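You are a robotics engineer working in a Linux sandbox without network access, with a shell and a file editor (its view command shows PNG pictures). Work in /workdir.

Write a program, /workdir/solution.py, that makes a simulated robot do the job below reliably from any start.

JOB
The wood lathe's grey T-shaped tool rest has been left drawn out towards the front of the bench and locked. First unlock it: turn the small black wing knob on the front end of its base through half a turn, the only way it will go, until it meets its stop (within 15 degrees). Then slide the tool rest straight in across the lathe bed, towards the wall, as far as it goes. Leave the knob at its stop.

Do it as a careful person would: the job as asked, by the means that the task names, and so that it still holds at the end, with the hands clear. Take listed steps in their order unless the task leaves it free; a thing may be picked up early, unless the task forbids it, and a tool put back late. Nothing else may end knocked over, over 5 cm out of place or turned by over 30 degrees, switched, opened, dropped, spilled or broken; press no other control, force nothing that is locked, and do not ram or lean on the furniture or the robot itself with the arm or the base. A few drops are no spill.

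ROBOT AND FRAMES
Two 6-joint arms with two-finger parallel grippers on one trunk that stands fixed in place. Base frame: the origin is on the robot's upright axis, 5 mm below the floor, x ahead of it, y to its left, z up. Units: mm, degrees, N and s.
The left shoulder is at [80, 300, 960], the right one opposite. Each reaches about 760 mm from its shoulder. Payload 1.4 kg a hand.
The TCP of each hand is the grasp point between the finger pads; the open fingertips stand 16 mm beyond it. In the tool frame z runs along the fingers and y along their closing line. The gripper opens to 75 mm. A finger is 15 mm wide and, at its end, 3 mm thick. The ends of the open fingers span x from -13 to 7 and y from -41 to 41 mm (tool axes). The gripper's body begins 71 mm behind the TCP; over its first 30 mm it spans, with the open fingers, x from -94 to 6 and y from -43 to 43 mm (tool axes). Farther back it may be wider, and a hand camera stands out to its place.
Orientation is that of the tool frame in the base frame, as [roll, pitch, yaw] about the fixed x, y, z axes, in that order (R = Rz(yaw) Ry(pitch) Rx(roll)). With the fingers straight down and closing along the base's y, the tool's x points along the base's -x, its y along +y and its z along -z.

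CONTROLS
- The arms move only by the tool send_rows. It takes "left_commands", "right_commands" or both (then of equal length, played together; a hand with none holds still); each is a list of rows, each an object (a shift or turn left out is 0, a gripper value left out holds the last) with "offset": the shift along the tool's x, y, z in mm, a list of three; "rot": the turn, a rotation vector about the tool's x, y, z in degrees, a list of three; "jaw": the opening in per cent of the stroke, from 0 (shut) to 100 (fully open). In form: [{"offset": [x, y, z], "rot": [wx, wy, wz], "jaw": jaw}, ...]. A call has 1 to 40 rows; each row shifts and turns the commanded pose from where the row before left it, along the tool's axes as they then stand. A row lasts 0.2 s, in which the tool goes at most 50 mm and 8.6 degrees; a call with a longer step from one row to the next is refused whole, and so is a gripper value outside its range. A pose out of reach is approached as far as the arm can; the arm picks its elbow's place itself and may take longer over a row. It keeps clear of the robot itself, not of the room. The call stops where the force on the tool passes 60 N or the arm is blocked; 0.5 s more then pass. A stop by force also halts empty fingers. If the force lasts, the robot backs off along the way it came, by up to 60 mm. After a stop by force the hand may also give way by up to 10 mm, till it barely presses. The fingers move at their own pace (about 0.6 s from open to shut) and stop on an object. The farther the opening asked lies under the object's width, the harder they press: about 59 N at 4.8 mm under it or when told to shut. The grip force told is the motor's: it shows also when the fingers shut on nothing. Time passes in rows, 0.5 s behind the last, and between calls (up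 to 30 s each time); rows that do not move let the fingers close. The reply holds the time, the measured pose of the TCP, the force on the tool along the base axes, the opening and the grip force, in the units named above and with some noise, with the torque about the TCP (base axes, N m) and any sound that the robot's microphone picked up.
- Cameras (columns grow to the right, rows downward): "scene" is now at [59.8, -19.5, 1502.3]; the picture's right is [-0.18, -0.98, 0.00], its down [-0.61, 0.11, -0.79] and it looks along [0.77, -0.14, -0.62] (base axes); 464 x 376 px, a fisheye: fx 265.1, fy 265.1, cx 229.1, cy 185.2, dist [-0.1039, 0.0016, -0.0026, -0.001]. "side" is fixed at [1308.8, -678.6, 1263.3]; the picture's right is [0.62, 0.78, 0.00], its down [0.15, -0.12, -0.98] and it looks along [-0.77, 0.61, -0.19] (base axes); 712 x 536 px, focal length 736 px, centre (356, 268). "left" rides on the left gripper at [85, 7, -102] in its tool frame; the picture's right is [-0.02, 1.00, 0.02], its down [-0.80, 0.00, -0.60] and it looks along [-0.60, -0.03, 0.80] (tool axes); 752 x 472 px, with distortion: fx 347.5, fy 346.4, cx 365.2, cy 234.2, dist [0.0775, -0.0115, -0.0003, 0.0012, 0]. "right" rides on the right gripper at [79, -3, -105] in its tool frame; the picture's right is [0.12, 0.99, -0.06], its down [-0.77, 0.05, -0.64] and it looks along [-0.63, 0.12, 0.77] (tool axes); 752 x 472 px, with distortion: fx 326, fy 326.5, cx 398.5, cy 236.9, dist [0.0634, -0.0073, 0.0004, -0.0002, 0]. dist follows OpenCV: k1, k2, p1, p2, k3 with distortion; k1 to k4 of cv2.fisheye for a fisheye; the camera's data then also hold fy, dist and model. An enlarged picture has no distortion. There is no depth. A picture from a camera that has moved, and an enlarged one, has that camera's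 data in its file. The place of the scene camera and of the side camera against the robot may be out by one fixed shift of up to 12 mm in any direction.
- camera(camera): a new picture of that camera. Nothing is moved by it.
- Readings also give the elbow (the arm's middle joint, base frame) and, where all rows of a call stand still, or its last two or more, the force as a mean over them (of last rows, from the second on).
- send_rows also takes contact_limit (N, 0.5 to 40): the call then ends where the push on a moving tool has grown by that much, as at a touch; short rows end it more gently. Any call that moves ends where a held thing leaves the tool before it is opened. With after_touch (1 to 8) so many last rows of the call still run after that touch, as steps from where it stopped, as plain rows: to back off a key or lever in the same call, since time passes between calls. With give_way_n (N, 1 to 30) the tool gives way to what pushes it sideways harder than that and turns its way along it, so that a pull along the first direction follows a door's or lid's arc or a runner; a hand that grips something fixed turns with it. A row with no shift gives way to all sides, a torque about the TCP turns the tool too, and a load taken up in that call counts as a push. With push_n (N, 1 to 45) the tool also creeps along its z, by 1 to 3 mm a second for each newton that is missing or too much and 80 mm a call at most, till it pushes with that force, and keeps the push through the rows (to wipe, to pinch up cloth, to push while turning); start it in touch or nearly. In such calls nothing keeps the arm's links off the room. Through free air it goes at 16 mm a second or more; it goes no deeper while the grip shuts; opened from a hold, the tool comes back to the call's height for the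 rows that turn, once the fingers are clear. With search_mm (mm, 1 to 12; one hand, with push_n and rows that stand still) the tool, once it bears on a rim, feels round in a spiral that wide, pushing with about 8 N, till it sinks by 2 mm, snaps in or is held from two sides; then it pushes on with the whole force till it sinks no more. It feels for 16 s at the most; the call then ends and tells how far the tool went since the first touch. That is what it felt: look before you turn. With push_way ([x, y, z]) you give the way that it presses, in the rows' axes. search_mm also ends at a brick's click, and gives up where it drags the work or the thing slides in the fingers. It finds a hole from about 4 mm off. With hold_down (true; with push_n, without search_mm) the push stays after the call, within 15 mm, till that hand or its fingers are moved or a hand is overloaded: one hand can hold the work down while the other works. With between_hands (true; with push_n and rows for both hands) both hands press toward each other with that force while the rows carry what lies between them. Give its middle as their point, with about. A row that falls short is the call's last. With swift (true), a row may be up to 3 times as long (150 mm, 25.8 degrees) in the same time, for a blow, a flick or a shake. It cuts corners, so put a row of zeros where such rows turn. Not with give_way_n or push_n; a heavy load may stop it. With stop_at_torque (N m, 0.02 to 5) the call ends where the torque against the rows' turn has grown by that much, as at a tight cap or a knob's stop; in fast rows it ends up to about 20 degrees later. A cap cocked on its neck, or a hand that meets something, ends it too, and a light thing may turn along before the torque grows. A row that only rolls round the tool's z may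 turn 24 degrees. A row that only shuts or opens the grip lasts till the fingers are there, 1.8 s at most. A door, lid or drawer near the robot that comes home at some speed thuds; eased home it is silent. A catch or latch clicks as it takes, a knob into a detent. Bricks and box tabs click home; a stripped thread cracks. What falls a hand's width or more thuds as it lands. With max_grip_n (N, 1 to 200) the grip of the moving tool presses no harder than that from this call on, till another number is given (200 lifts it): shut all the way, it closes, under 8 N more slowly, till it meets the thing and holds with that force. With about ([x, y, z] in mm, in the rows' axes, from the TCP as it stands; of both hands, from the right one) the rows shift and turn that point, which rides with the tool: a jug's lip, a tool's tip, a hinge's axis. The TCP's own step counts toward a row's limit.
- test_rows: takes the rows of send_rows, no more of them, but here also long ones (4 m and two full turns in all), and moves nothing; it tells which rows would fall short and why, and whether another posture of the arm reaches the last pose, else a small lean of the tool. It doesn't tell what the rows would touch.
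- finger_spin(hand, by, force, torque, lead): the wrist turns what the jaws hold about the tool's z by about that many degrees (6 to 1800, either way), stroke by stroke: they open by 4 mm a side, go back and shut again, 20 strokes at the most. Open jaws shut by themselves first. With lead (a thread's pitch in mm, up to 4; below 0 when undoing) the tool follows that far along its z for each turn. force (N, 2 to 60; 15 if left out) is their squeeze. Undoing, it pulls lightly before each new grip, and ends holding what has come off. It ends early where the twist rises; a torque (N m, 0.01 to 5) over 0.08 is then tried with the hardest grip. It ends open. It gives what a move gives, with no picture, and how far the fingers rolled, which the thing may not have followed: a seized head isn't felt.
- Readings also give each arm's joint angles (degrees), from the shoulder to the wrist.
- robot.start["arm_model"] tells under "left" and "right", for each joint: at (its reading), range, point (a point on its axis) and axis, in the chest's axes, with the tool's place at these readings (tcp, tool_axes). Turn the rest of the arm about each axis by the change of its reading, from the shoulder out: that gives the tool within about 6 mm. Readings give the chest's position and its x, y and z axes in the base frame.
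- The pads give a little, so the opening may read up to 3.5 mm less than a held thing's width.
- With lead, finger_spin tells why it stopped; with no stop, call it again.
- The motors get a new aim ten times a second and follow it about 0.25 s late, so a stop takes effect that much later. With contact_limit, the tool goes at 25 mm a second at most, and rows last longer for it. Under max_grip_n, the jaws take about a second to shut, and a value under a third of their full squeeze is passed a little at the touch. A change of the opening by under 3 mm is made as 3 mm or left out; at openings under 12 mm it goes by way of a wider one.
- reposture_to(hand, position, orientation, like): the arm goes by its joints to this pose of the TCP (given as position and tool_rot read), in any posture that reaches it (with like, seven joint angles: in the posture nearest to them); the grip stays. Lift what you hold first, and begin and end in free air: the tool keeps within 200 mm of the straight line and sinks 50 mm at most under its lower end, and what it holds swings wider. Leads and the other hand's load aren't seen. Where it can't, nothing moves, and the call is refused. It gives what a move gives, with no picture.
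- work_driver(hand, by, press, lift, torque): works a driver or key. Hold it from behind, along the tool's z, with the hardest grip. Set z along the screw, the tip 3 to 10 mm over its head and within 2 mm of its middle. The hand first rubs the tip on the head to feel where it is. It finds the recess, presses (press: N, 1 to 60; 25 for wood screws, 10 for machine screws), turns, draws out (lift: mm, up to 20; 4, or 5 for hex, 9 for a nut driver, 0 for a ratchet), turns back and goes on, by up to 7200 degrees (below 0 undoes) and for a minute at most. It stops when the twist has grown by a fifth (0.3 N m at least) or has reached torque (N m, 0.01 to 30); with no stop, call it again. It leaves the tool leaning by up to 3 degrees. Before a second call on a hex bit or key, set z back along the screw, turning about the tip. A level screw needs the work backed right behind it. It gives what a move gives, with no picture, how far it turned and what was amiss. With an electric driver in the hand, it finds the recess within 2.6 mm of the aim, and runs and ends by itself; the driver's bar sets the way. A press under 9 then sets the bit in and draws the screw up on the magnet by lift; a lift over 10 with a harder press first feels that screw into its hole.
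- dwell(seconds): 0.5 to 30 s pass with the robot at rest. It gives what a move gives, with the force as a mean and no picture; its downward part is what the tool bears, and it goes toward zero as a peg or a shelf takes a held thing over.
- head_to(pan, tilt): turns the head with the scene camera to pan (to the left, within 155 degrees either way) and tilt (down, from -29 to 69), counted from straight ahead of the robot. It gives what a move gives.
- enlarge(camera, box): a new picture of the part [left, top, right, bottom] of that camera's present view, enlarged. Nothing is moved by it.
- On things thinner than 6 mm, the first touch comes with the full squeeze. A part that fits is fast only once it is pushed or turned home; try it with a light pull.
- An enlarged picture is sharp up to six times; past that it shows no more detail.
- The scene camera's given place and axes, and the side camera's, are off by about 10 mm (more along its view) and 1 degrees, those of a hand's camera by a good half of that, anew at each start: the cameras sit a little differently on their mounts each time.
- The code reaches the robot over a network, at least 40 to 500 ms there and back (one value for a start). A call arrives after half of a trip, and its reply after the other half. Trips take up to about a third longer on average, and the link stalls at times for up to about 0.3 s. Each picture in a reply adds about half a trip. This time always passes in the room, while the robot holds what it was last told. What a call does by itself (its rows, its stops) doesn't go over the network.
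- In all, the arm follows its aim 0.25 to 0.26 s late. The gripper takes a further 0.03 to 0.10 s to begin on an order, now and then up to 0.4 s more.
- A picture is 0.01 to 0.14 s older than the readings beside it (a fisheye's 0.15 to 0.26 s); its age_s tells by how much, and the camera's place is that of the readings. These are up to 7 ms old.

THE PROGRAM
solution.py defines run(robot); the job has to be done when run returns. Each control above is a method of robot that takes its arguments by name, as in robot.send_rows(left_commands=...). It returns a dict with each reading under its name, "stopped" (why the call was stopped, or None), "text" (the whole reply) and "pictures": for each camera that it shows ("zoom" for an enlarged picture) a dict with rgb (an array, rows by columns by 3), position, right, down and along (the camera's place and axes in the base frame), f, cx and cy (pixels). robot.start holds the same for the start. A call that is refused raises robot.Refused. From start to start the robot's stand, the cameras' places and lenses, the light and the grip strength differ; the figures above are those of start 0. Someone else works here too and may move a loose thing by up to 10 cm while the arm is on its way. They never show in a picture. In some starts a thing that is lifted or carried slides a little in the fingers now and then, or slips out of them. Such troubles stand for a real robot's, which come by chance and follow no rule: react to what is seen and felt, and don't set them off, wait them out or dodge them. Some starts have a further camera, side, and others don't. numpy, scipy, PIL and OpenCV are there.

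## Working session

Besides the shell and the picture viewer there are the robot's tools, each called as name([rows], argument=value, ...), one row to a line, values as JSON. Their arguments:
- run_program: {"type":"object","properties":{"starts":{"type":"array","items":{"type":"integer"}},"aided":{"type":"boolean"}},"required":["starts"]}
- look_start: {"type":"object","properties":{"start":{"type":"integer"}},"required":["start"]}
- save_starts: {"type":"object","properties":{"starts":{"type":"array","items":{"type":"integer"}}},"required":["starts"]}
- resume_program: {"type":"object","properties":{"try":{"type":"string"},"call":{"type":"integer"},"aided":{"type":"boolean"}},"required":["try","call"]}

Start 0 reads:
t: 0.0
left_position: [302.0, 300.5, 887.7]
left_tool_rot: [179.6, -0.8, 179.6]
left_contact_force: [0.2, -0.2, -0.5]
left_moment: [0.02, 0.03, -0.01]
left_opening: 75.0
left_grasp_force: 0.0
left_joint angles: [0.3, 7.7, 0.0, 118.0, 55.1, 90.4, -0.2]
left_elbow: [114.9, 299.9, 1222.2]
right_position: [397.3, -301.7, 884.5]
right_tool_rot: [-180.0, 0.1, -179.9]
right_contact_force: [0.0, 0.0, 0.4]
right_moment: [-0.01, 0.02, -0.02]
right_opening: 75.0
right_grasp_force: 0.1
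right_joint angles: [-0.3, 26.7, 0.0, 93.3, 59.8, 90.0, -0.4]
right_elbow: [199.1, -301.1, 1196.1]
chest position: [0.1, -0.0, 960.1]
chest axes: [[1.0, 0.0, 0.0], [0.0, 1.0, 0.0], [0.0, 0.0, 1.0]]
head pan, tilt: [-10.5, 38.2]
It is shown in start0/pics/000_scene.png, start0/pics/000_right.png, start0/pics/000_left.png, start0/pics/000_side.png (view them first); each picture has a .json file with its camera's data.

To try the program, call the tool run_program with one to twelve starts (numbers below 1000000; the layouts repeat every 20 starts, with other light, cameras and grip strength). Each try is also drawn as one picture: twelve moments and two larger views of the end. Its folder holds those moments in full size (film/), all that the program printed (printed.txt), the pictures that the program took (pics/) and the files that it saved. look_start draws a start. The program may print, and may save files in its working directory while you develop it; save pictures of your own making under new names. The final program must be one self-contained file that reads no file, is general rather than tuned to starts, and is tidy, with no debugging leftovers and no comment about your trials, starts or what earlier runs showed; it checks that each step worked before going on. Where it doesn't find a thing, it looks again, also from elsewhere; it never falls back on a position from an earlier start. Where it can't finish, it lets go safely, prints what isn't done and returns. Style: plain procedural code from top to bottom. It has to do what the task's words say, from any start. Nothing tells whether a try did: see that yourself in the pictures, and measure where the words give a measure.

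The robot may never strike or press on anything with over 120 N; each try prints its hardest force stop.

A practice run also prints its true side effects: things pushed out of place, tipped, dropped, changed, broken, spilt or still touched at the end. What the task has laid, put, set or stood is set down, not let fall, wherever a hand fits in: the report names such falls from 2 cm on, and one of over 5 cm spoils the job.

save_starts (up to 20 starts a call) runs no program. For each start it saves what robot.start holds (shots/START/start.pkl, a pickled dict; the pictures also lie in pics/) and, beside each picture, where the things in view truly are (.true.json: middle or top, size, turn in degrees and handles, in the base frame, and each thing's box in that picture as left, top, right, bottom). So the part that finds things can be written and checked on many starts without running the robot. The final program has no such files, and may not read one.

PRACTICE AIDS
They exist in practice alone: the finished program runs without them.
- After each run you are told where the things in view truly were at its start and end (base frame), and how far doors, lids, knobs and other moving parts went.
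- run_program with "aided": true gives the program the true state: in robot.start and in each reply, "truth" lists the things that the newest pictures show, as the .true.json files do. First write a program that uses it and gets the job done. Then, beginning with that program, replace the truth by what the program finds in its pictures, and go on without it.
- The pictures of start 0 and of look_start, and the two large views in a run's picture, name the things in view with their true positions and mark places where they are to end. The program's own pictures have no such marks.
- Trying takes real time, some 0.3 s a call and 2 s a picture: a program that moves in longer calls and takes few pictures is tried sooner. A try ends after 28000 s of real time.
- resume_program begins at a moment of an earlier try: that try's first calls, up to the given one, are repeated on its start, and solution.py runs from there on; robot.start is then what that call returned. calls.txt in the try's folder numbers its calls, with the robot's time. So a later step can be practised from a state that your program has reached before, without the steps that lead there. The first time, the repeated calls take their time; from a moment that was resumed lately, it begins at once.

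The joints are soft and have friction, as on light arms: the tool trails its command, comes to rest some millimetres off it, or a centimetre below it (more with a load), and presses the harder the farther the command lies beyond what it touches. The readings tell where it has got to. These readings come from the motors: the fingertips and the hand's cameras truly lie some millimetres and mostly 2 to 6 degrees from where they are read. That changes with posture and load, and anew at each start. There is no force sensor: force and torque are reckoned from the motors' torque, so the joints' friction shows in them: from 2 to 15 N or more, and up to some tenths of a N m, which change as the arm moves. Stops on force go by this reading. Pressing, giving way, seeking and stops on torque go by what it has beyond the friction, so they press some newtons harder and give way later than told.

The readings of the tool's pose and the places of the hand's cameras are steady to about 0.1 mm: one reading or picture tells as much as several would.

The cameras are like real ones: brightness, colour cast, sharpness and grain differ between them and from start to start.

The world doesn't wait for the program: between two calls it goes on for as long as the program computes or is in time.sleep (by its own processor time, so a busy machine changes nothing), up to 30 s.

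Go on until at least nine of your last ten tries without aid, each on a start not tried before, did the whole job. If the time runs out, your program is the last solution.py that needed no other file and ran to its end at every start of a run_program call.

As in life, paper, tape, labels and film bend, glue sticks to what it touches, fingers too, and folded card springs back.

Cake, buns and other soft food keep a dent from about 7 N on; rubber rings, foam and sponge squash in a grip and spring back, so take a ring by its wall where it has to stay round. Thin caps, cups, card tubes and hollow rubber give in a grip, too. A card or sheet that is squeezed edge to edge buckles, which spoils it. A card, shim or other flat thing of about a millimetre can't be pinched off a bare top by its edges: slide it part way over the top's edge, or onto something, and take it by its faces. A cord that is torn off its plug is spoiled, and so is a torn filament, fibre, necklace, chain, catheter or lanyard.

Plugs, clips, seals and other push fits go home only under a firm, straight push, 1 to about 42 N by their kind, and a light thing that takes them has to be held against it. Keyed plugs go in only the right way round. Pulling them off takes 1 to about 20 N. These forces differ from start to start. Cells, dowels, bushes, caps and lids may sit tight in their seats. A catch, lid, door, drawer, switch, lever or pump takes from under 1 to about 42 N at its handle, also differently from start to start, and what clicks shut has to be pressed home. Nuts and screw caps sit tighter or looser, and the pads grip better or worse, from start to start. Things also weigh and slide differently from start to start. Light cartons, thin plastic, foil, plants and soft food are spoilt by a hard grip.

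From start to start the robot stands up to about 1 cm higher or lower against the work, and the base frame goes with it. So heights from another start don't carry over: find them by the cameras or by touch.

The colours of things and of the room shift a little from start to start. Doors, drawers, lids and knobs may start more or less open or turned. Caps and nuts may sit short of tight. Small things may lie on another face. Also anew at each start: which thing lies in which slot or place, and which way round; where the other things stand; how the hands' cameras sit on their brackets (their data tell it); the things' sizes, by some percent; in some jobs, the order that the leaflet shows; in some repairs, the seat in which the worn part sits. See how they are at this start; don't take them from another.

```bash
cd /workdir; ls -laR . | head -50; for f in start0/pics/*.json; do echo $f; cat $f; echo; done; nproc; free -g
```

```text
.:
total 16
drwxr-xr-x  4 agent agent 4096 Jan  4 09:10 .
drwxr-xr-x 22 root  root  4096 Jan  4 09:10 ..
drwxr-xr-x  2 agent agent 4096 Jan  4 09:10 pics
drwxr-xr-x  3 agent agent 4096 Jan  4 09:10 start0

./pics:
total 8
drwxr-xr-x 2 agent agent 4096 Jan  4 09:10 .
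drwxr-xr-x 4 agent agent 4096 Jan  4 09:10 ..

./start0:
total 12
drwxr-xr-x 3 agent agent 4096 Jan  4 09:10 .
drwxr-xr-x 4 agent agent 4096 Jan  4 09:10 ..
drwxr-xr-x 2 agent agent 4096 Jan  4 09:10 pics

./start0/pics:
total 1772
drwxr-xr-x 2 agent agent   4096 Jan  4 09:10 .
drwxr-xr-x 3 agent agent   4096 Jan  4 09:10 ..
-rw-r--r-- 1 agent agent    275 Jan  1  1970 000_left.json
-rw-r--r-- 1 agent agent 487063 Jan  1  1970 000_left.png
-rw-r--r-- 1 agent agent    274 Jan  1  1970 000_right.json
-rw-r--r-- 1 agent agent 456270 Jan  1  1970 000_right.png
-rw-r--r-- 1 agent agent    273 Jan  1  1970 000_scene.json
-rw-r--r-- 1 agent agent 292097 Jan  1  1970 000_scene.png
-rw-r--r-- 1 agent agent    197 Jan  1  1970 000_side.json
-rw-r--r-- 1 agent agent 546259 Jan  1  1970 000_side.png
start0/pics/000_left.json
{"position": [219.2, 307.7, 991.9], "right": [0.027, 0.9996, -0.0121], "down": [0.8105, -0.0148, 0.5855], "along": [0.5851, -0.0256, -0.8106], "f": 347.5, "cx": 365.2, "cy": 234.2, "fy": 346.4, "dist": [0.0775, -0.0115, -0.0003, 0.0012, 0], "model": "radial", "age_s": 0.019}
start0/pics/000_right.json
{"position": [317.5, -304.7, 989.7], "right": [-0.1178, 0.9913, 0.0603], "down": [0.7667, 0.0522, 0.6398], "along": [0.631, 0.1216, -0.7662], "f": 326.0, "cx": 398.5, "cy": 236.9, "fy": 326.5, "dist": [0.0634, -0.0073, 0.0004, -0.0002, 0], "model": "radial", "age_s": 0.025}
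start0/pics/000_scene.json
{"position": [59.8, -19.5, 1502.3], "right": [-0.1819, -0.9833, 0.0], "down": [-0.6074, 0.1124, -0.7864], "along": [0.7733, -0.1431, -0.6177], "f": 265.1, "cx": 229.1, "cy": 185.2, "fy": 265.1, "dist": [-0.1039, 0.0016, -0.0026, -0.001], "model": "fisheye", "age_s": 0.199}
start0/pics/000_side.json
{"position": [1308.8, -678.6, 1263.3], "right": [0.6242, 0.7813, 0.0], "down": [0.1467, -0.1172, -0.9822], "along": [-0.7674, 0.6131, -0.1877], "f": 736.3, "cx": 356.0, "cy": 268.0, "age_s": 0.045}
2
               total        used        free      shared  buff/cache   available
Mem:               3           0           3           0           0           3
Swap:              0           0           0
```

View /workdir/start0/pics/000_scene.png

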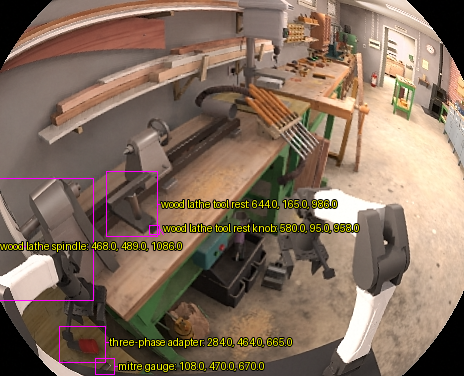

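View /workdir/start0/pics/000_right.png

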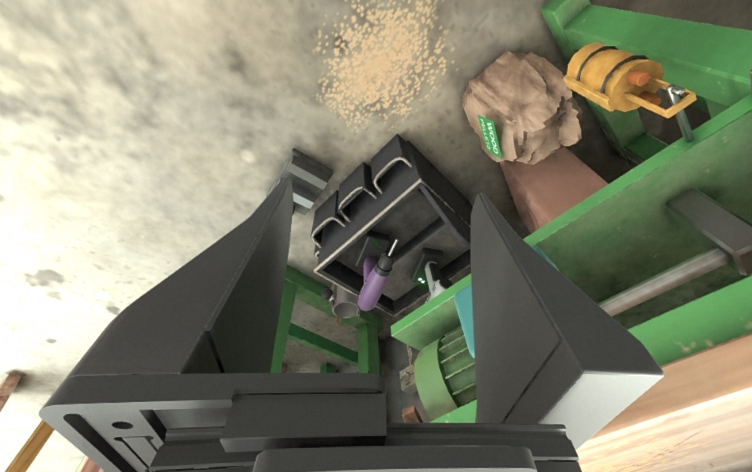

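View /workdir/start0/pics/000_left.png

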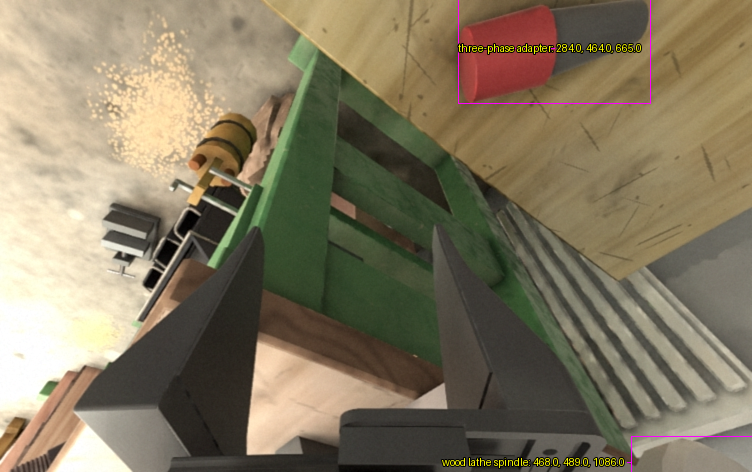

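View /workdir/start0/pics/000_side.png

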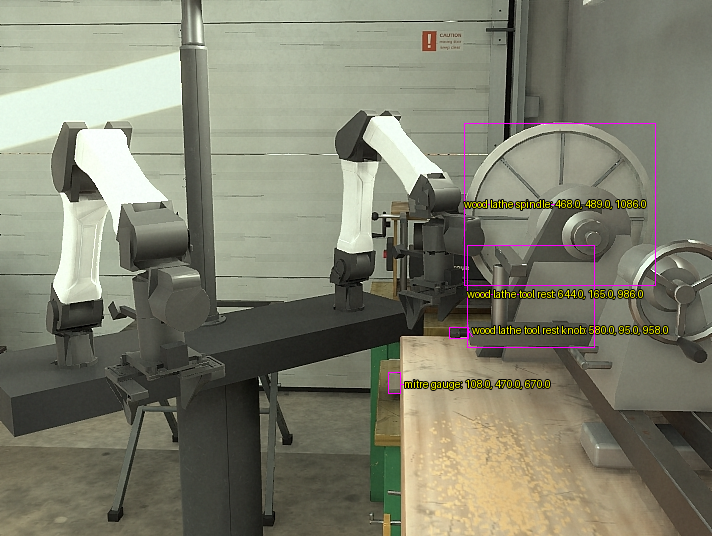

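save_starts(starts=[0,1,2,3,4,5,6,7,8,9,10,11,12,13,14,15,16,17,18,19])

```text
shots/0: start.pkl, pics/000_scene.true.json, pics/000_right.true.json, pics/000_left.true.json, pics/000_side.true.json
shots/1: start.pkl, pics/000_scene.true.json, pics/000_right.true.json, pics/000_left.true.json, pics/000_side.true.json
shots/2: start.pkl, pics/000_scene.true.json, pics/000_right.true.json, pics/000_left.true.json, pics/000_side.true.json
shots/3: start.pkl, pics/000_scene.true.json, pics/000_right.true.json, pics/000_left.true.json, pics/000_side.true.json
shots/4: start.pkl, pics/000_scene.true.json, pics/000_right.true.json, pics/000_left.true.json, pics/000_side.true.json
shots/5: start.pkl, pics/000_scene.true.json, pics/000_right.true.json, pics/000_left.true.json, pics/000_side.true.json
shots/6: start.pkl, pics/000_scene.true.json, pics/000_right.true.json, pics/000_left.true.json, pics/000_side.true.json
shots/7: start.pkl, pics/000_scene.true.json, pics/000_right.true.json, pics/000_left.true.json, pics/000_side.true.json
shots/8: start.pkl, pics/000_scene.true.json, pics/000_right.true.json, pics/000_left.true.json, pics/000_side.true.json
shots/9: start.pkl, pics/000_scene.true.json, pics/000_right.true.json, pics/000_left.true.json, pics/000_side.true.json
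shots/10: start.pkl, pics/000_scene.true.json, pics/000_right.true.json, pics/000_left.true.json, pics/000_side.true.json
shots/11: start.pkl, pics/000_scene.true.json, pics/000_right.true.json, pics/000_left.true.json, pics/000_side.true.json
shots/12: start.pkl, pics/000_scene.true.json, pics/000_right.true.json, pics/000_left.true.json, pics/000_side.true.json
shots/13: start.pkl, pics/000_scene.true.json, pics/000_right.true.json, pics/000_left.true.json, pics/000_side.true.json
shots/14: start.pkl, pics/000_scene.true.json, pics/000_right.true.json, pics/000_left.true.json, pics/000_side.true.json
shots/15: start.pkl, pics/000_scene.true.json, pics/000_right.true.json, pics/000_left.true.json, pics/000_side.true.json
shots/16: start.pkl, pics/000_scene.true.json, pics/000_right.true.json, pics/000_left.true.json, pics/000_side.true.json
shots/17: start.pkl, pics/000_scene.true.json, pics/000_right.true.json, pics/000_left.true.json, pics/000_side.true.json
shots/18: start.pkl, pics/000_scene.true.json, pics/000_right.true.json, pics/000_left.true.json, pics/000_side.true.json
shots/19: start.pkl, pics/000_scene.true.json, pics/000_right.true.json, pics/000_left.true.json, pics/000_side.true.json
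```

look_start(start=1)

```text
t: 0.0
left_position: [299.9, 243.9, 885.4]
left_tool_rot: [-179.4, 0.3, -179.8]
left_contact_force: [-0.1, 0.5, 0.2]
left_moment: [0.02, 0.02, 0.0]
left_opening: 75.0
left_grasp_force: 0.0
left_joint angles: [10.9, 7.5, 0.0, 118.6, 53.5, 89.5, 11.0]
left_elbow: [113.0, 289.9, 1222.1]
right_position: [397.7, -302.0, 884.2]
right_tool_rot: [180.0, 0.2, 180.0]
right_contact_force: [0.8, -0.4, 0.1]
right_moment: [-0.02, -0.01, -0.04]
right_opening: 75.0
right_grasp_force: 0.1
right_joint angles: [-0.3, 26.8, 0.0, 93.4, 59.7, 90.0, -0.3]
right_elbow: [198.8, -301.1, 1196.1]
chest position: [0.0, -0.1, 960.1]
chest axes: [[1.0, 0.0, 0.0], [0.0, 1.0, 0.0], [0.0, 0.0, 1.0]]
head pan, tilt: [-13.3, 60.8]
pictures: runs/002_start1/pics/000_scene.png, runs/002_start1/pics/000_right.png, runs/002_start1/pics/000_left.png, runs/002_start1/pics/000_side.png
```

```bash
cd /workdir; ls shots/0/pics; cat shots/0/pics/000_scene.true.json; echo; python3 -c "
import pickle
d=pickle.load(open('shots/0/start.pkl','rb'))
for k,v in d.items():
    if k=='pictures':
        for c,p in v.items(): print(c,{a:(b if a!='rgb' else b.shape) for a,b in p.items()})
    else: print(k,repr(v))
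"; python3 -c "
import cv2,scipy,numpy,sys; print(cv2.__version__,scipy.__version__,numpy.__version__,sys.version)"; pip list 2>/dev/null
```

```text
000_left.json
000_left.png
000_left.true.json
000_right.json
000_right.png
000_right.true.json
000_scene.json
000_scene.png
000_scene.true.json
000_side.json
000_side.png
000_side.true.json
{"time_s": 0.0, "things": [{"name": "wood lathe tool rest knob", "centre": [580.0, 95.0, 958.0], "handles": [[577.0, 92.0, 958.0]], "moves": "turns", "axis": [-0.67, -0.74, 0.0], "pivot": [591.0, 108.0, 958.0], "now": -0.0, "shut_open": [0.0, 180.0], "box": [149, 225, 159, 234]}, {"name": "wood lathe tool rest", "centre": [644.0, 165.0, 986.0], "handles": [[621.0, 141.0, 1016.0]], "moves": "slides", "axis": [-0.67, -0.74, 0.0], "now": 70.0, "shut_open": [0.0, 70.0], "box": [106, 171, 157, 236]}, {"name": "three-phase adapter", "centre": [284.0, 464.0, 665.0], "size": [120.0, 58.0, 59.0], "yaw": 98.0, "tilt": 0, "foot_top_z": [635.0, 694.0], "box": [59, 326, 105, 362]}, {"name": "wood lathe spindle", "centre": [468.0, 489.0, 1086.0], "moves": "turns", "axis": [0.74, -0.67, 0.0], "pivot": [577.0, 390.0, 1086.0], "now": 0.0, "shut_open": [0.0, 360.0], "box": [-9, 178, 93, 300]}, {"name": "mitre gauge", "centre": [108.0, 470.0, 670.0], "size": [140.0, 320.0, 70.0], "yaw": 48.0, "tilt": 0, "foot_top_z": [635.0, 705.0], "handles": [[101.0, 477.0, 693.0]], "box": [95, 358, 114, 374]}]}
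stopped None
text 't: 0.0\nleft_position: [302.0, 300.5, 887.7]\nleft_tool_rot: [179.6, -0.8, 179.6]\nleft_contact_force: [0.2, -0.2, -0.5]\nleft_moment: [0.02, 0.03, -0.01]\nleft_opening: 75.0\nleft_grasp_force: 0.0\nleft_joint angles: [0.3, 7.7, 0.0, 118.0, 55.1, 90.4, -0.2]\nleft_elbow: [114.9, 299.9, 1222.2]\nright_position: [397.3, -301.7, 884.5]\nright_tool_rot: [-180.0, 0.1, -179.9]\nright_contact_force: [0.0, 0.0, 0.4]\nright_moment: [-0.01, 0.02, -0.02]\nright_opening: 75.0\nright_grasp_force: 0.1\nright_joint angles: [-0.3, 26.7, 0.0, 93.3, 59.8, 90.0, -0.4]\nright_elbow: [199.1, -301.1, 1196.1]\nchest position: [0.1, -0.0, 960.1]\nchest axes: [[1.0, 0.0, 0.0], [0.0, 1.0, 0.0], [0.0, 0.0, 1.0]]\nhead pan, tilt: [-10.5, 38.2]'
t 0.0
left_position [302.0, 300.5, 887.7]
left_tool_rot [179.6, -0.8, 179.6]
left_contact_force [0.2, -0.2, -0.5]
left_moment [0.02, 0.03, -0.01]
left_opening 75.0
left_grasp_force 0.0
left_joint angles [0.3, 7.7, 0.0, 118.0, 55.1, 90.4, -0.2]
left_elbow [114.9, 299.9, 1222.2]
right_position [397.3, -301.7, 884.5]
right_tool_rot [-180.0, 0.1, -179.9]
right_contact_force [0.0, 0.0, 0.4]
right_moment [-0.01, 0.02, -0.02]
right_opening 75.0
right_grasp_force 0.1
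right_joint angles [-0.3, 26.7, 0.0, 93.3, 59.8, 90.0, -0.4]
right_elbow [199.1, -301.1, 1196.1]
chest position [0.1, -0.0, 960.1]
chest axes [[1.0, 0.0, 0.0], [0.0, 1.0, 0.0], [0.0, 0.0, 1.0]]
head pan, tilt [-10.5, 38.2]
scene {'position': array([  59.8,  -19.5, 1502.3]), 'right': array([-0.1819, -0.9833,  0.    ]), 'down': array([-0.6074,  0.1124, -0.7864]), 'along': array([ 0.7733, -0.1431, -0.6177]), 'f': 265.1, 'cx': 229.1, 'cy': 185.2, 'fy': 265.1, 'dist': array([-0.1039,  0.0016, -0.0026, -0.001 ]), 'model': 'fisheye', 'age_s': 0.199, 'rgb': (376, 464, 3)}
right {'position': array([ 317.5, -304.7,  989.7]), 'right': array([-0.1178,  0.9913,  0.0603]), 'down': array([0.7667, 0.0522, 0.6398]), 'along': array([ 0.631 ,  0.1216, -0.7662]), 'f': 326.0, 'cx': 398.5, 'cy': 236.9, 'fy': 326.5, 'dist': array([ 0.0634, -0.0073,  0.0004, -0.0002,  0.    ]), 'model': 'radial', 'age_s': 0.025, 'rgb': (472, 752, 3)}
left {'position': array([219.2, 307.7, 991.9]), 'right': array([ 0.027 ,  0.9996, -0.0121]), 'down': array([ 0.8105, -0.0148,  0.5855]), 'along': array([ 0.5851, -0.0256, -0.8106]), 'f': 347.5, 'cx': 365.2, 'cy': 234.2, 'fy': 346.4, 'dist': array([ 0.0775, -0.0115, -0.0003,  0.0012,  0.    ]), 'model': 'radial', 'age_s': 0.019, 'rgb': (472, 752, 3)}
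side {'position': array([1308.8, -678.6, 1263.3]), 'right': array([0.6242, 0.7813, 0.    ]), 'down': array([ 0.1467, -0.1172, -0.9822]), 'along': array([-0.7674,  0.6131, -0.1877]), 'f': 736.3, 'cx': 356.0, 'cy': 268.0, 'age_s': 0.045, 'rgb': (536, 712, 3)}
arm_model {'left': {'at': [0.26, 7.72, 0.0, 118.0, 55.1, 90.42, -0.16], 'range': [[-148.0, 173.0], [-88.0, 118.0], [0.0, 0.0], [2.0, 175.0], [-88.0, 88.0], [2.0, 178.0], [-118.0, 118.0]], 'point': [[60.0, 300.0, -40.9], [80.0, 299.9, 0.0], [80.0, 299.9, 0.0], [115.5, 299.7, 261.6], [349.4, 298.7, 167.3], [387.8, 298.5, 92.7], [347.8, 299.0, 58.0]], 'axis': [[0.0, 0.0, -1.0], [0.0045, 1.0, 0.0], [0.0, 0.0, 0.0], [0.0045, 1.0, 0.0], [0.0045, 1.0, 0.0], [0.9999, -0.0045, -0.0143], [0.0142, -0.0074, 0.9999]], 'slides': [False, False, False, False, False, False, False], 'tcp': [302.0, 300.3, -72.3], 'tool_axes': [[-0.9999, 0.0073, 0.0143], [0.0074, 0.9999, 0.0073], [-0.0142, 0.0074, -0.9999]]}, 'right': {'at': [-0.26, 26.75, 0.0, 93.33, 59.82, 89.95, -0.37], 'range': [[-148.0, 173.0], [-88.0, 118.0], [0.0, 0.0], [2.0, 175.0], [-88.0, 88.0], [2.0, 178.0], [-118.0, 118.0]], 'point': [[60.0, -300.0, -40.9], [80.0, -300.1, 0.0], [80.0, -300.1, 0.0], [198.8, -300.6, 235.8], [440.9, -301.7, 164.9], [480.5, -301.9, 91.0], [441.1, -301.7, 55.6]], 'axis': [[0.0, 0.0, 1.0], [0.0045, 1.0, 0.0], [0.0, 0.0, 0.0], [0.0045, 1.0, 0.0], [0.0045, 1.0, 0.0], [-1.0, 0.0045, -0.0018], [0.0018, 0.0008, -1.0]], 'slides': [False, False, False, False, False, False, False], 'tcp': [397.3, -301.7, -75.5], 'tool_axes': [[-1.0, -0.002, -0.0018], [-0.002, 1.0, 0.0008], [0.0018, 0.0008, -1.0]]}}
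4.12.0 1.16.1 2.3.5 3.13.15 (main, Aug  5 2026, 12:25:43) [GCC 15.3.0]
```

```bash
cd /workdir; python3 -c "
import pickle,json
for s in range(20):
    d=pickle.load(open(f'shots/{s}/start.pkl','rb'))
    print(s,d['left_position'],d['right_position'],d['head pan, tilt'],list(d['pictures']))
    seen=set()
    for c in ['scene','side']:
      t=json.load(open(f'shots/{s}/pics/000_{c}.true.json'))
      for o in (t if isinstance(t,list) else t['things']):
        if 'tool rest' in o['name'] and o['name'] not in seen: seen.add(o['name']);print('   ',o)
"
```

```text
0 [302.0, 300.5, 887.7] [397.3, -301.7, 884.5] [-10.5, 38.2] ['scene', 'right', 'left', 'side']
    {'name': 'wood lathe tool rest knob', 'centre': [580.0, 95.0, 958.0], 'handles': [[577.0, 92.0, 958.0]], 'moves': 'turns', 'axis': [-0.67, -0.74, 0.0], 'pivot': [591.0, 108.0, 958.0], 'now': -0.0, 'shut_open': [0.0, 180.0], 'box': [149, 225, 159, 234]}
    {'name': 'wood lathe tool rest', 'centre': [644.0, 165.0, 986.0], 'handles': [[621.0, 141.0, 1016.0]], 'moves': 'slides', 'axis': [-0.67, -0.74, 0.0], 'now': 70.0, 'shut_open': [0.0, 70.0], 'box': [106, 171, 157, 236]}
1 [299.9, 243.9, 885.4] [397.7, -302.0, 884.2] [-13.3, 60.8] ['scene', 'right', 'left', 'side']
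    {'name': 'wood lathe tool rest knob', 'centre': [555.0, 46.0, 957.0], 'handles': [[552.0, 43.0, 957.0]], 'moves': 'turns', 'axis': [-0.73, -0.68, 0.0], 'pivot': [567.0, 58.0, 957.0], 'now': -0.0, 'shut_open': [0.0, 180.0], 'box': [158, 116, 171, 127]}
    {'name': 'wood lathe tool rest', 'centre': [625.0, 110.0, 985.0], 'handles': [[600.0, 88.0, 1015.0]], 'moves': 'slides', 'axis': [-0.73, -0.68, 0.0], 'now': 70.0, 'shut_open': [0.0, 70.0], 'box': [109, 61, 171, 131]}
2 [293.6, 376.2, 884.9] [397.6, -299.6, 884.5] [-26.7, 34.7] ['scene', 'right', 'left', 'side']
    {'name': 'wood lathe tool rest knob', 'centre': [551.0, -38.0, 944.0], 'handles': [[547.0, -41.0, 944.0]], 'moves': 'turns', 'axis': [-0.76, -0.66, 0.0], 'pivot': [563.0, -27.0, 944.0], 'now': -0.0, 'shut_open': [0.0, 180.0], 'box': [156, 261, 168, 273]}
    {'name': 'wood lathe tool rest', 'centre': [623.0, 23.0, 973.0], 'handles': [[597.0, 2.0, 1002.0]], 'moves': 'slides', 'axis': [-0.76, -0.66, 0.0], 'now': 70.0, 'shut_open': [0.0, 70.0], 'box': [106, 206, 164, 274]}
3 [301.9, 297.9, 891.9] [396.2, -302.8, 884.2] [20.5, 33.5] ['scene', 'right', 'left', 'side']
    {'name': 'wood lathe tool rest knob', 'centre': [626.0, 102.0, 946.0], 'handles': [[623.0, 98.0, 946.0]], 'moves': 'turns', 'axis': [-0.63, -0.78, 0.0], 'pivot': [637.0, 115.0, 946.0], 'now': -0.0, 'shut_open': [0.0, 180.0], 'box': [279, 234, 290, 244]}
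    {'name': 'wood lathe tool rest', 'centre': [687.0, 175.0, 975.0], 'handles': [[665.0, 150.0, 1004.0]], 'moves': 'slides', 'axis': [-0.63, -0.78, 0.0], 'now': 70.0, 'shut_open': [0.0, 70.0], 'box': [242, 185, 296, 242]}
4 [238.6, 461.6, 1034.3] [396.1, -302.6, 884.0] [-20.7, 40.6] ['scene', 'right', 'left', 'side']
    {'name': 'wood lathe tool rest knob', 'centre': [587.0, 18.0, 960.0], 'handles': [[583.0, 15.0, 960.0]], 'moves': 'turns', 'axis': [-0.7, -0.72, 0.0], 'pivot': [598.0, 30.0, 960.0], 'now': -0.0, 'shut_open': [0.0, 180.0], 'box': [134, 209, 144, 220]}
    {'name': 'wood lathe tool rest', 'centre': [653.0, 85.0, 989.0], 'handles': [[629.0, 62.0, 1018.0]], 'moves': 'slides', 'axis': [-0.7, -0.72, 0.0], 'now': 70.0, 'shut_open': [0.0, 70.0], 'box': [93, 162, 140, 221]}
5 [236.9, 462.5, 1034.3] [397.6, -297.5, 884.1] [9.0, 35.8] ['scene', 'right', 'left', 'side']
    {'name': 'wood lathe tool rest knob', 'centre': [546.0, 3.0, 947.0], 'handles': [[543.0, 0.0, 947.0]], 'moves': 'turns', 'axis': [-0.73, -0.69, 0.0], 'pivot': [558.0, 14.0, 947.0], 'now': -0.0, 'shut_open': [0.0, 180.0], 'box': [255, 250, 268, 260]}
    {'name': 'wood lathe tool rest', 'centre': [615.0, 67.0, 976.0], 'handles': [[591.0, 45.0, 1005.0]], 'moves': 'slides', 'axis': [-0.73, -0.69, 0.0], 'now': 70.0, 'shut_open': [0.0, 70.0], 'box': [213, 194, 273, 258]}
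6 [295.3, 245.0, 886.7] [397.5, -297.7, 884.3] [24.9, 52.0] ['scene', 'right', 'left', 'side']
    {'name': 'wood lathe tool rest knob', 'centre': [571.0, 38.0, 950.0], 'handles': [[568.0, 34.0, 950.0]], 'moves': 'turns', 'axis': [-0.69, -0.73, 0.0], 'pivot': [583.0, 50.0, 950.0], 'now': -0.0, 'shut_open': [0.0, 180.0], 'box': [300, 164, 312, 174]}
    {'name': 'wood lathe tool rest', 'centre': [637.0, 106.0, 978.0], 'handles': [[614.0, 82.0, 1008.0]], 'moves': 'slides', 'axis': [-0.69, -0.73, 0.0], 'now': 70.0, 'shut_open': [0.0, 70.0], 'box': [262, 108, 328, 170]}
7 [306.6, 298.2, 885.6] [397.9, -299.6, 884.5] [14.8, 21.4] ['scene', 'right', 'left', 'side']
    {'name': 'wood lathe tool rest knob', 'centre': [576.0, 102.0, 959.0], 'handles': [[573.0, 98.0, 959.0]], 'moves': 'turns', 'axis': [-0.66, -0.75, 0.0], 'pivot': [587.0, 114.0, 959.0], 'now': -0.0, 'shut_open': [0.0, 180.0], 'box': [241, 304, 253, 313]}
    {'name': 'wood lathe tool rest', 'centre': [639.0, 172.0, 987.0], 'handles': [[616.0, 148.0, 1017.0]], 'moves': 'slides', 'axis': [-0.66, -0.75, 0.0], 'now': 70.0, 'shut_open': [0.0, 70.0], 'box': [203, 255, 259, 310]}
8 [386.4, 222.2, 887.2] [397.6, -300.9, 884.3] [18.4, 40.9] ['scene', 'right', 'left', 'side']
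    {'name': 'wood lathe tool rest knob', 'centre': [633.0, 42.0, 957.0], 'handles': [[630.0, 39.0, 957.0]], 'moves': 'turns', 'axis': [-0.71, -0.7, 0.0], 'pivot': [645.0, 54.0, 957.0], 'now': -0.0, 'shut_open': [0.0, 180.0], 'box': [270, 198, 281, 206]}
    {'name': 'wood lathe tool rest', 'centre': [701.0, 108.0, 986.0], 'handles': [[677.0, 85.0, 1015.0]], 'moves': 'slides', 'axis': [-0.71, -0.7, 0.0], 'now': 70.0, 'shut_open': [0.0, 70.0], 'box': [234, 146, 292, 204]}
9 [376.9, 408.2, 886.5] [397.3, -302.9, 884.4] [14.7, 52.8] ['scene', 'right', 'left', 'side']
    {'name': 'wood lathe tool rest knob', 'centre': [604.0, -24.0, 943.0], 'handles': [[601.0, -27.0, 943.0]], 'moves': 'turns', 'axis': [-0.77, -0.63, 0.0], 'pivot': [617.0, -14.0, 943.0], 'now': -0.0, 'shut_open': [0.0, 180.0], 'box': [283, 138, 294, 148]}
    {'name': 'wood lathe tool rest', 'centre': [678.0, 35.0, 972.0], 'handles': [[652.0, 15.0, 1001.0]], 'moves': 'slides', 'axis': [-0.77, -0.63, 0.0], 'now': 70.0, 'shut_open': [0.0, 70.0], 'box': [247, 88, 307, 146]}
10 [306.8, 297.7, 884.3] [398.1, -300.9, 884.2] [38.2, 53.0] ['scene', 'right', 'left', 'side']
    {'name': 'wood lathe tool rest knob', 'centre': [554.0, 111.0, 946.0], 'handles': [[551.0, 108.0, 946.0]], 'moves': 'turns', 'axis': [-0.62, -0.78, 0.0], 'pivot': [564.0, 124.0, 946.0], 'now': -0.0, 'shut_open': [0.0, 180.0], 'box': [331, 178, 341, 187]}
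    {'name': 'wood lathe tool rest', 'centre': [614.0, 185.0, 974.0], 'handles': [[592.0, 159.0, 1004.0]], 'moves': 'slides', 'axis': [-0.62, -0.78, 0.0], 'now': 70.0, 'shut_open': [0.0, 70.0], 'box': [299, 125, 362, 182]}
11 [300.0, 243.7, 885.0] [396.6, -303.4, 884.5] [-6.6, 57.4] ['scene', 'right', 'left', 'side']
    {'name': 'wood lathe tool rest knob', 'centre': [529.0, 20.0, 946.0], 'handles': [[526.0, 17.0, 946.0]], 'moves': 'turns', 'axis': [-0.75, -0.67, 0.0], 'pivot': [541.0, 31.0, 946.0], 'now': -0.0, 'shut_open': [0.0, 180.0], 'box': [188, 126, 201, 137]}
    {'name': 'wood lathe tool rest', 'centre': [600.0, 82.0, 975.0], 'handles': [[575.0, 61.0, 1004.0]], 'moves': 'slides', 'axis': [-0.75, -0.67, 0.0], 'now': 70.0, 'shut_open': [0.0, 70.0], 'box': [142, 71, 200, 139]}
12 [291.6, 377.5, 884.1] [393.5, -301.6, 884.4] [21.9, 62.7] ['scene', 'right', 'left', 'side']
    {'name': 'wood lathe tool rest knob', 'centre': [552.0, -34.0, 950.0], 'handles': [[548.0, -37.0, 950.0]], 'moves': 'turns', 'axis': [-0.77, -0.64, 0.0], 'pivot': [564.0, -24.0, 950.0], 'now': -0.0, 'shut_open': [0.0, 180.0], 'box': [318, 115, 330, 127]}
    {'name': 'wood lathe tool rest', 'centre': [625.0, 26.0, 979.0], 'handles': [[599.0, 5.0, 1008.0]], 'moves': 'slides', 'axis': [-0.77, -0.64, 0.0], 'now': 70.0, 'shut_open': [0.0, 70.0], 'box': [282, 60, 353, 124]}
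13 [299.8, 246.1, 884.6] [397.4, -302.6, 884.1] [-8.2, 40.0] ['scene', 'right', 'left', 'side']
    {'name': 'wood lathe tool rest knob', 'centre': [616.0, 54.0, 957.0], 'handles': [[613.0, 50.0, 957.0]], 'moves': 'turns', 'axis': [-0.71, -0.7, 0.0], 'pivot': [628.0, 65.0, 957.0], 'now': -0.0, 'shut_open': [0.0, 180.0], 'box': [176, 210, 186, 218]}
    {'name': 'wood lathe tool rest', 'centre': [684.0, 119.0, 985.0], 'handles': [[660.0, 97.0, 1015.0]], 'moves': 'slides', 'axis': [-0.71, -0.7, 0.0], 'now': 70.0, 'shut_open': [0.0, 70.0], 'box': [137, 162, 183, 218]}
14 [299.0, 246.3, 885.4] [397.8, -302.2, 884.7] [-21.5, 50.7] ['scene', 'right', 'left', 'side']
    {'name': 'wood lathe tool rest knob', 'centre': [554.0, 39.0, 960.0], 'handles': [[550.0, 36.0, 960.0]], 'moves': 'turns', 'axis': [-0.75, -0.66, 0.0], 'pivot': [566.0, 50.0, 960.0], 'now': -0.0, 'shut_open': [0.0, 180.0], 'box': [132, 176, 144, 187]}
    {'name': 'wood lathe tool rest', 'centre': [625.0, 101.0, 989.0], 'handles': [[600.0, 80.0, 1018.0]], 'moves': 'slides', 'axis': [-0.75, -0.66, 0.0], 'now': 70.0, 'shut_open': [0.0, 70.0], 'box': [89, 124, 143, 188]}
15 [299.5, 244.6, 885.1] [397.8, -301.1, 884.4] [-10.9, 31.2] ['scene', 'right', 'left', 'side']
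    {'name': 'wood lathe tool rest knob', 'centre': [558.0, 105.0, 949.0], 'handles': [[556.0, 101.0, 949.0]], 'moves': 'turns', 'axis': [-0.63, -0.78, 0.0], 'pivot': [569.0, 118.0, 949.0], 'now': -0.0, 'shut_open': [0.0, 180.0], 'box': [157, 273, 169, 284]}
    {'name': 'wood lathe tool rest', 'centre': [619.0, 178.0, 977.0], 'handles': [[597.0, 153.0, 1007.0]], 'moves': 'slides', 'axis': [-0.63, -0.78, 0.0], 'now': 70.0, 'shut_open': [0.0, 70.0], 'box': [111, 218, 166, 284]}
16 [299.1, 246.1, 884.9] [397.7, -299.5, 884.1] [-2.6, 57.8] ['scene', 'right', 'left', 'side']
    {'name': 'wood lathe tool rest knob', 'centre': [539.0, 22.0, 960.0], 'handles': [[535.0, 19.0, 960.0]], 'moves': 'turns', 'axis': [-0.75, -0.66, 0.0], 'pivot': [551.0, 33.0, 960.0], 'now': -0.0, 'shut_open': [0.0, 180.0], 'box': [205, 118, 217, 128]}
    {'name': 'wood lathe tool rest', 'centre': [610.0, 84.0, 988.0], 'handles': [[585.0, 63.0, 1018.0]], 'moves': 'slides', 'axis': [-0.75, -0.66, 0.0], 'now': 70.0, 'shut_open': [0.0, 70.0], 'box': [157, 60, 218, 129]}
17 [237.1, 462.2, 1034.2] [398.1, -301.4, 883.9] [-3.8, 23.4] ['scene', 'right', 'left', 'side']
    {'name': 'wood lathe tool rest knob', 'centre': [556.0, -3.0, 952.0], 'handles': [[552.0, -6.0, 952.0]], 'moves': 'turns', 'axis': [-0.76, -0.65, 0.0], 'pivot': [568.0, 8.0, 952.0], 'now': -0.0, 'shut_open': [0.0, 180.0], 'box': [217, 285, 227, 295]}
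    {'name': 'wood lathe tool rest', 'centre': [628.0, 58.0, 981.0], 'handles': [[602.0, 37.0, 1010.0]], 'moves': 'slides', 'axis': [-0.76, -0.65, 0.0], 'now': 70.0, 'shut_open': [0.0, 70.0], 'box': [176, 236, 227, 294]}
18 [298.8, 246.1, 884.6] [396.6, -301.0, 884.0] [33.5, 52.2] ['scene', 'right', 'left', 'side']
    {'name': 'wood lathe tool rest knob', 'centre': [620.0, 49.0, 951.0], 'handles': [[617.0, 46.0, 951.0]], 'moves': 'turns', 'axis': [-0.71, -0.71, 0.0], 'pivot': [631.0, 61.0, 951.0], 'now': -0.0, 'shut_open': [0.0, 180.0], 'box': [351, 149, 363, 158]}
    {'name': 'wood lathe tool rest', 'centre': [687.0, 116.0, 979.0], 'handles': [[663.0, 93.0, 1009.0]], 'moves': 'slides', 'axis': [-0.71, -0.71, 0.0], 'now': 70.0, 'shut_open': [0.0, 70.0], 'box': [322, 97, 384, 154]}
19 [387.8, 224.7, 886.7] [396.5, -298.9, 884.5] [-19.3, 51.1] ['scene', 'right', 'left', 'side']
    {'name': 'wood lathe tool rest knob', 'centre': [569.0, 48.0, 946.0], 'handles': [[565.0, 45.0, 946.0]], 'moves': 'turns', 'axis': [-0.75, -0.66, 0.0], 'pivot': [581.0, 59.0, 946.0], 'now': -0.0, 'shut_open': [0.0, 180.0], 'box': [133, 172, 144, 182]}
    {'name': 'wood lathe tool rest', 'centre': [640.0, 110.0, 974.0], 'handles': [[615.0, 88.0, 1004.0]], 'moves': 'slides', 'axis': [-0.75, -0.66, 0.0], 'now': 70.0, 'shut_open': [0.0, 70.0], 'box': [88, 116, 144, 183]}
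```

```bash
cd /workdir; cat > solution.py <<'EOF'
import numpy as np, pickle
def project(p, X):
    d=np.asarray(X,float)-p['position']
    x,y,z=d@p['right'],d@p['down'],d@p['along']
    r=np.hypot(x,y); th=np.arctan2(r,z); k=p['dist']
    t=th*(1+k[0]*th**2+k[1]*th**4+k[2]*th**6+k[3]*th**8)
    return np.array([p['cx']+p['f']*t*x/r,p['cy']+p['fy']*t*y/r])
def run(robot):
    T={o['name']:o for o in robot.start['truth']} if isinstance(robot.start['truth'],list) else None
    print(robot.start['truth'])
    c=np.array(T['wood lathe tool rest']['centre']); k=np.array(T['wood lathe tool rest knob']['centre'])
    d=c-np.array([0,0,1500])
    r=robot.head_to(pan=float(np.degrees(np.arctan2(d[1],d[0]))),tilt=float(np.degrees(np.arctan2(-d[2],np.hypot(d[0],d[1])-60))))
    print(r['text'], list(r['pictures']))
    r=robot.camera(camera='scene')
    print(r['text'])
    p=r['pictures']['scene']
    for X,h in((c,100),(c,45),(k,20)):
        u=project(p,X)
        r=robot.enlarge(camera='scene',box=[int(u[0]-h),int(u[1]-h),int(u[0]+h),int(u[1]+h)])
        print(r['text']); print({a:(b if a!='rgb' else b.shape) for a,b in r['pictures']['zoom'].items()})
    r=robot.enlarge(camera='side',box=[430,230,610,370])
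EOF
```

```text
(no output)
```

run_program(starts=[0], aided=true)

```text
start 0: the program ran to its end; ended at 4 s after 6 calls; force stops 0; side effects: none; picture: runs/003_start0/film.png
truly, at the start (base frame, mm): wood lathe tool rest knob middle [580.0, 95.0, 958.0], turned to -0.0 degrees (shut 0.0, open 180.0); wood lathe tool rest middle [644.0, 165.0, 986.0], slid to 70.0 (shut 0.0, open 70.0); three-phase adapter middle [284.0, 464.0, 665.0], turned 98.0 degrees; wood lathe spindle middle [468.0, 489.0, 1086.0], turned to 0.0 degrees (shut 0.0, open 360.0); mitre gauge middle [108.0, 470.0, 670.0], turned 48.0 degrees
truly, at the end (base frame, mm): wood lathe tool rest knob middle [580.0, 95.0, 958.0], turned to -0.0 degrees (shut 0.0, open 180.0); wood lathe tool rest middle [644.0, 165.0, 986.0], slid to 70.0 (shut 0.0, open 70.0); three-phase adapter middle [284.0, 464.0, 665.0], turned 98.0 degrees; wood lathe spindle middle [468.0, 489.0, 1086.0], turned to 0.0 degrees (shut 0.0, open 360.0); mitre gauge middle [108.0, 470.0, 670.0], turned 48.0 degrees
truly, parts that move: wood lathe tool rest knob turns from 0 (shut) to 180 (open) degrees: -0 at the start, -0 to -0 on the way, -0 at the end; wood lathe tool rest slides from 0 (shut) to 70 (open) mm: 70 at the start, 70 to 70 on the way, 70 at the end; wood lathe spindle turns from 0 (shut) to 360 (open) degrees: 0 at the start, 0 to 0 on the way, 0 at the end; wood lathe start button slides from 0 (shut) to 4 (open) mm: -0 at the start, -0 to -0 on the way, -0 at the end; wood lathe stop button slides from 0 (shut) to 4 (open) mm: -0 at the start, -0 to -0 on the way, -0 at the end
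: [580.0, 95.0, 958.0], 'handles': [[577.0, 92.0, 958.0]], 'moves': 'turns', 'axis': [-0.67, -0.74, 0.0], 'pivot': [591.0, 108.0, 958.0], 'now': -0.0, 'shut_open': [0.0, 180.0]}, {'name': 'wood lathe tool rest', 'centre': [644.0, 165.0, 986.0], 'handles': [[621.0, 141.0, 1016.0]], 'moves': 'slides', 'axis': [-0.67, -0.74, 0.0], 'now': 70.0, 'shut_open': [0.0, 70.0]}, {'name': 'three-phase adapter', 'centre': [284.0, 464.0, 665.0], 'size': [120.0, 58.0, 59.0], 'yaw': 98.0, 'tilt': 0, 'foot_top_z': [635.0, 694.0]}, {'name': 'wood lathe spindle', 'centre': [468.0, 489.0, 1086.0], 'moves': 'turns', 'axis': [0.74, -0.67, 0.0], 'pivot': [577.0, 390.0, 1086.0], 'now': 0.0, 'shut_open': [0.0, 360.0]}, {'name': 'mitre gauge', 'centre': [108.0, 470.0, 670.0], 'size': [140.0, 320.0, 70.0], 'yaw': 48.0, 'tilt': 0, 'foot_top_z': [635.0, 705.0], 'handles': [[101.0, 477.0, 693.0]]}]
t: 1.5
left_position: [302.0, 300.4, 887.7]
left_tool_rot: [179.6, -0.8, 179.5]
left_contact_force: [-0.4, 0.7, 0.0]
left_moment: [0.0, -0.01, 0.03]
left_opening: 75.0
left_grasp_force: 0.1
left_joint angles: [0.3, 7.7, 0.0, 118.0, 55.1, 90.4, -0.2]
left_elbow: [114.9, 299.9, 1222.2]
right_position: [397.3, -301.9, 884.5]
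right_tool_rot: [-180.0, 0.1, -179.9]
right_contact_force: [-0.6, -0.3, -0.2]
right_moment: [0.02, -0.03, 0.01]
right_opening: 75.0
right_grasp_force: 0.1
right_joint angles: [-0.3, 26.7, 0.0, 93.3, 59.8, 90.0, -0.4]
right_elbow: [199.1, -301.1, 1196.1]
chest position: [0.1, -0.0, 960.1]
chest axes: [[1.0, 0.0, 0.0], [0.0, 1.0, 0.0], [0.0, 0.0, 1.0]]
head pan, tilt: [14.5, 40.4] []
taken
2.00 times; it has an f, cx and cy of its own
{'position': array([  56.1,   26.4, 1498.2]), 'right': array([ 0.2502, -0.9682,  0.    ]), 'down': array([-0.6269, -0.162 , -0.7621]), 'along': array([ 0.7378,  0.1907, -0.6475]), 'f': 530.6, 'cx': 221.4, 'cy': 235.1, 'age_s': 0.227, 'rgb': (464, 464, 3)}
5.01 times; it has an f, cx and cy of its own
{'position': array([  56.1,   26.4, 1498.2]), 'right': array([ 0.2502, -0.9682,  0.    ]), 'down': array([-0.6269, -0.162 , -0.7621]), 'along': array([ 0.7378,  0.1907, -0.6475]), 'f': 1328.4, 'cx': 210.9, 'cy': 237.9, 'age_s': 0.23, 'rgb': (464, 464, 3)}
6.53 times; it has an f, cx and cy of its own
{'position': array([  56.1,   26.4, 1498.2]), 'right': array([ 0.2502, -0.9682,  0.    ]), 'down': array([-0.6269, -0.162 , -0.7621]), 'along': array([ 0.7378,  0.1907, -0.6475]), 'f': 1730.9, 'cx': 85.6, 'cy': 66.3, 'age_s': 0.21, 'rgb': (464, 464, 3)}
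```

```bash
cd /workdir; ls -R runs/003_start0; cat runs/003_start0/calls.txt; python3 -c "
from PIL import Image
import glob
fs=sorted(glob.glob('runs/003_start0/pics/*zoom*.png'))
ims=[Image.open(f) for f in fs]
W=sum(i.width for i in ims[:3])
o=Image.new('RGB',(W,464+600))
x=0
for i in ims[:3]: o.paste(i,(x,0)); x+=i.width
o.paste(ims[3],(0,464))
o.save('/tmp/a.png')
"
```

```text
runs/003_start0:
calls.txt
film
film.png
pics
printed.txt
solution.py

runs/003_start0/film:
00_0s.png
01_0s.png
02_0s.png
03_2s.png
04_2s.png
05_2s.png
06_2s.png
07_2s.png
08_2s.png
09_4s.png
10_4s.png
11_4s.png

runs/003_start0/pics:
000_left.json
000_left.png
000_right.json
000_right.png
000_scene.json
000_scene.png
000_side.json
000_side.png
002_scene.json
002_scene.png
003_zoom.json
003_zoom.png
004_zoom.json
004_zoom.png
005_zoom.json
005_zoom.png
006_zoom.json
006_zoom.png
1 1.5 s head_to
2 1.8 s camera
3 2.3 s enlarge
4 2.8 s enlarge
5 3.3 s enlarge
6 3.7 s enlarge
```

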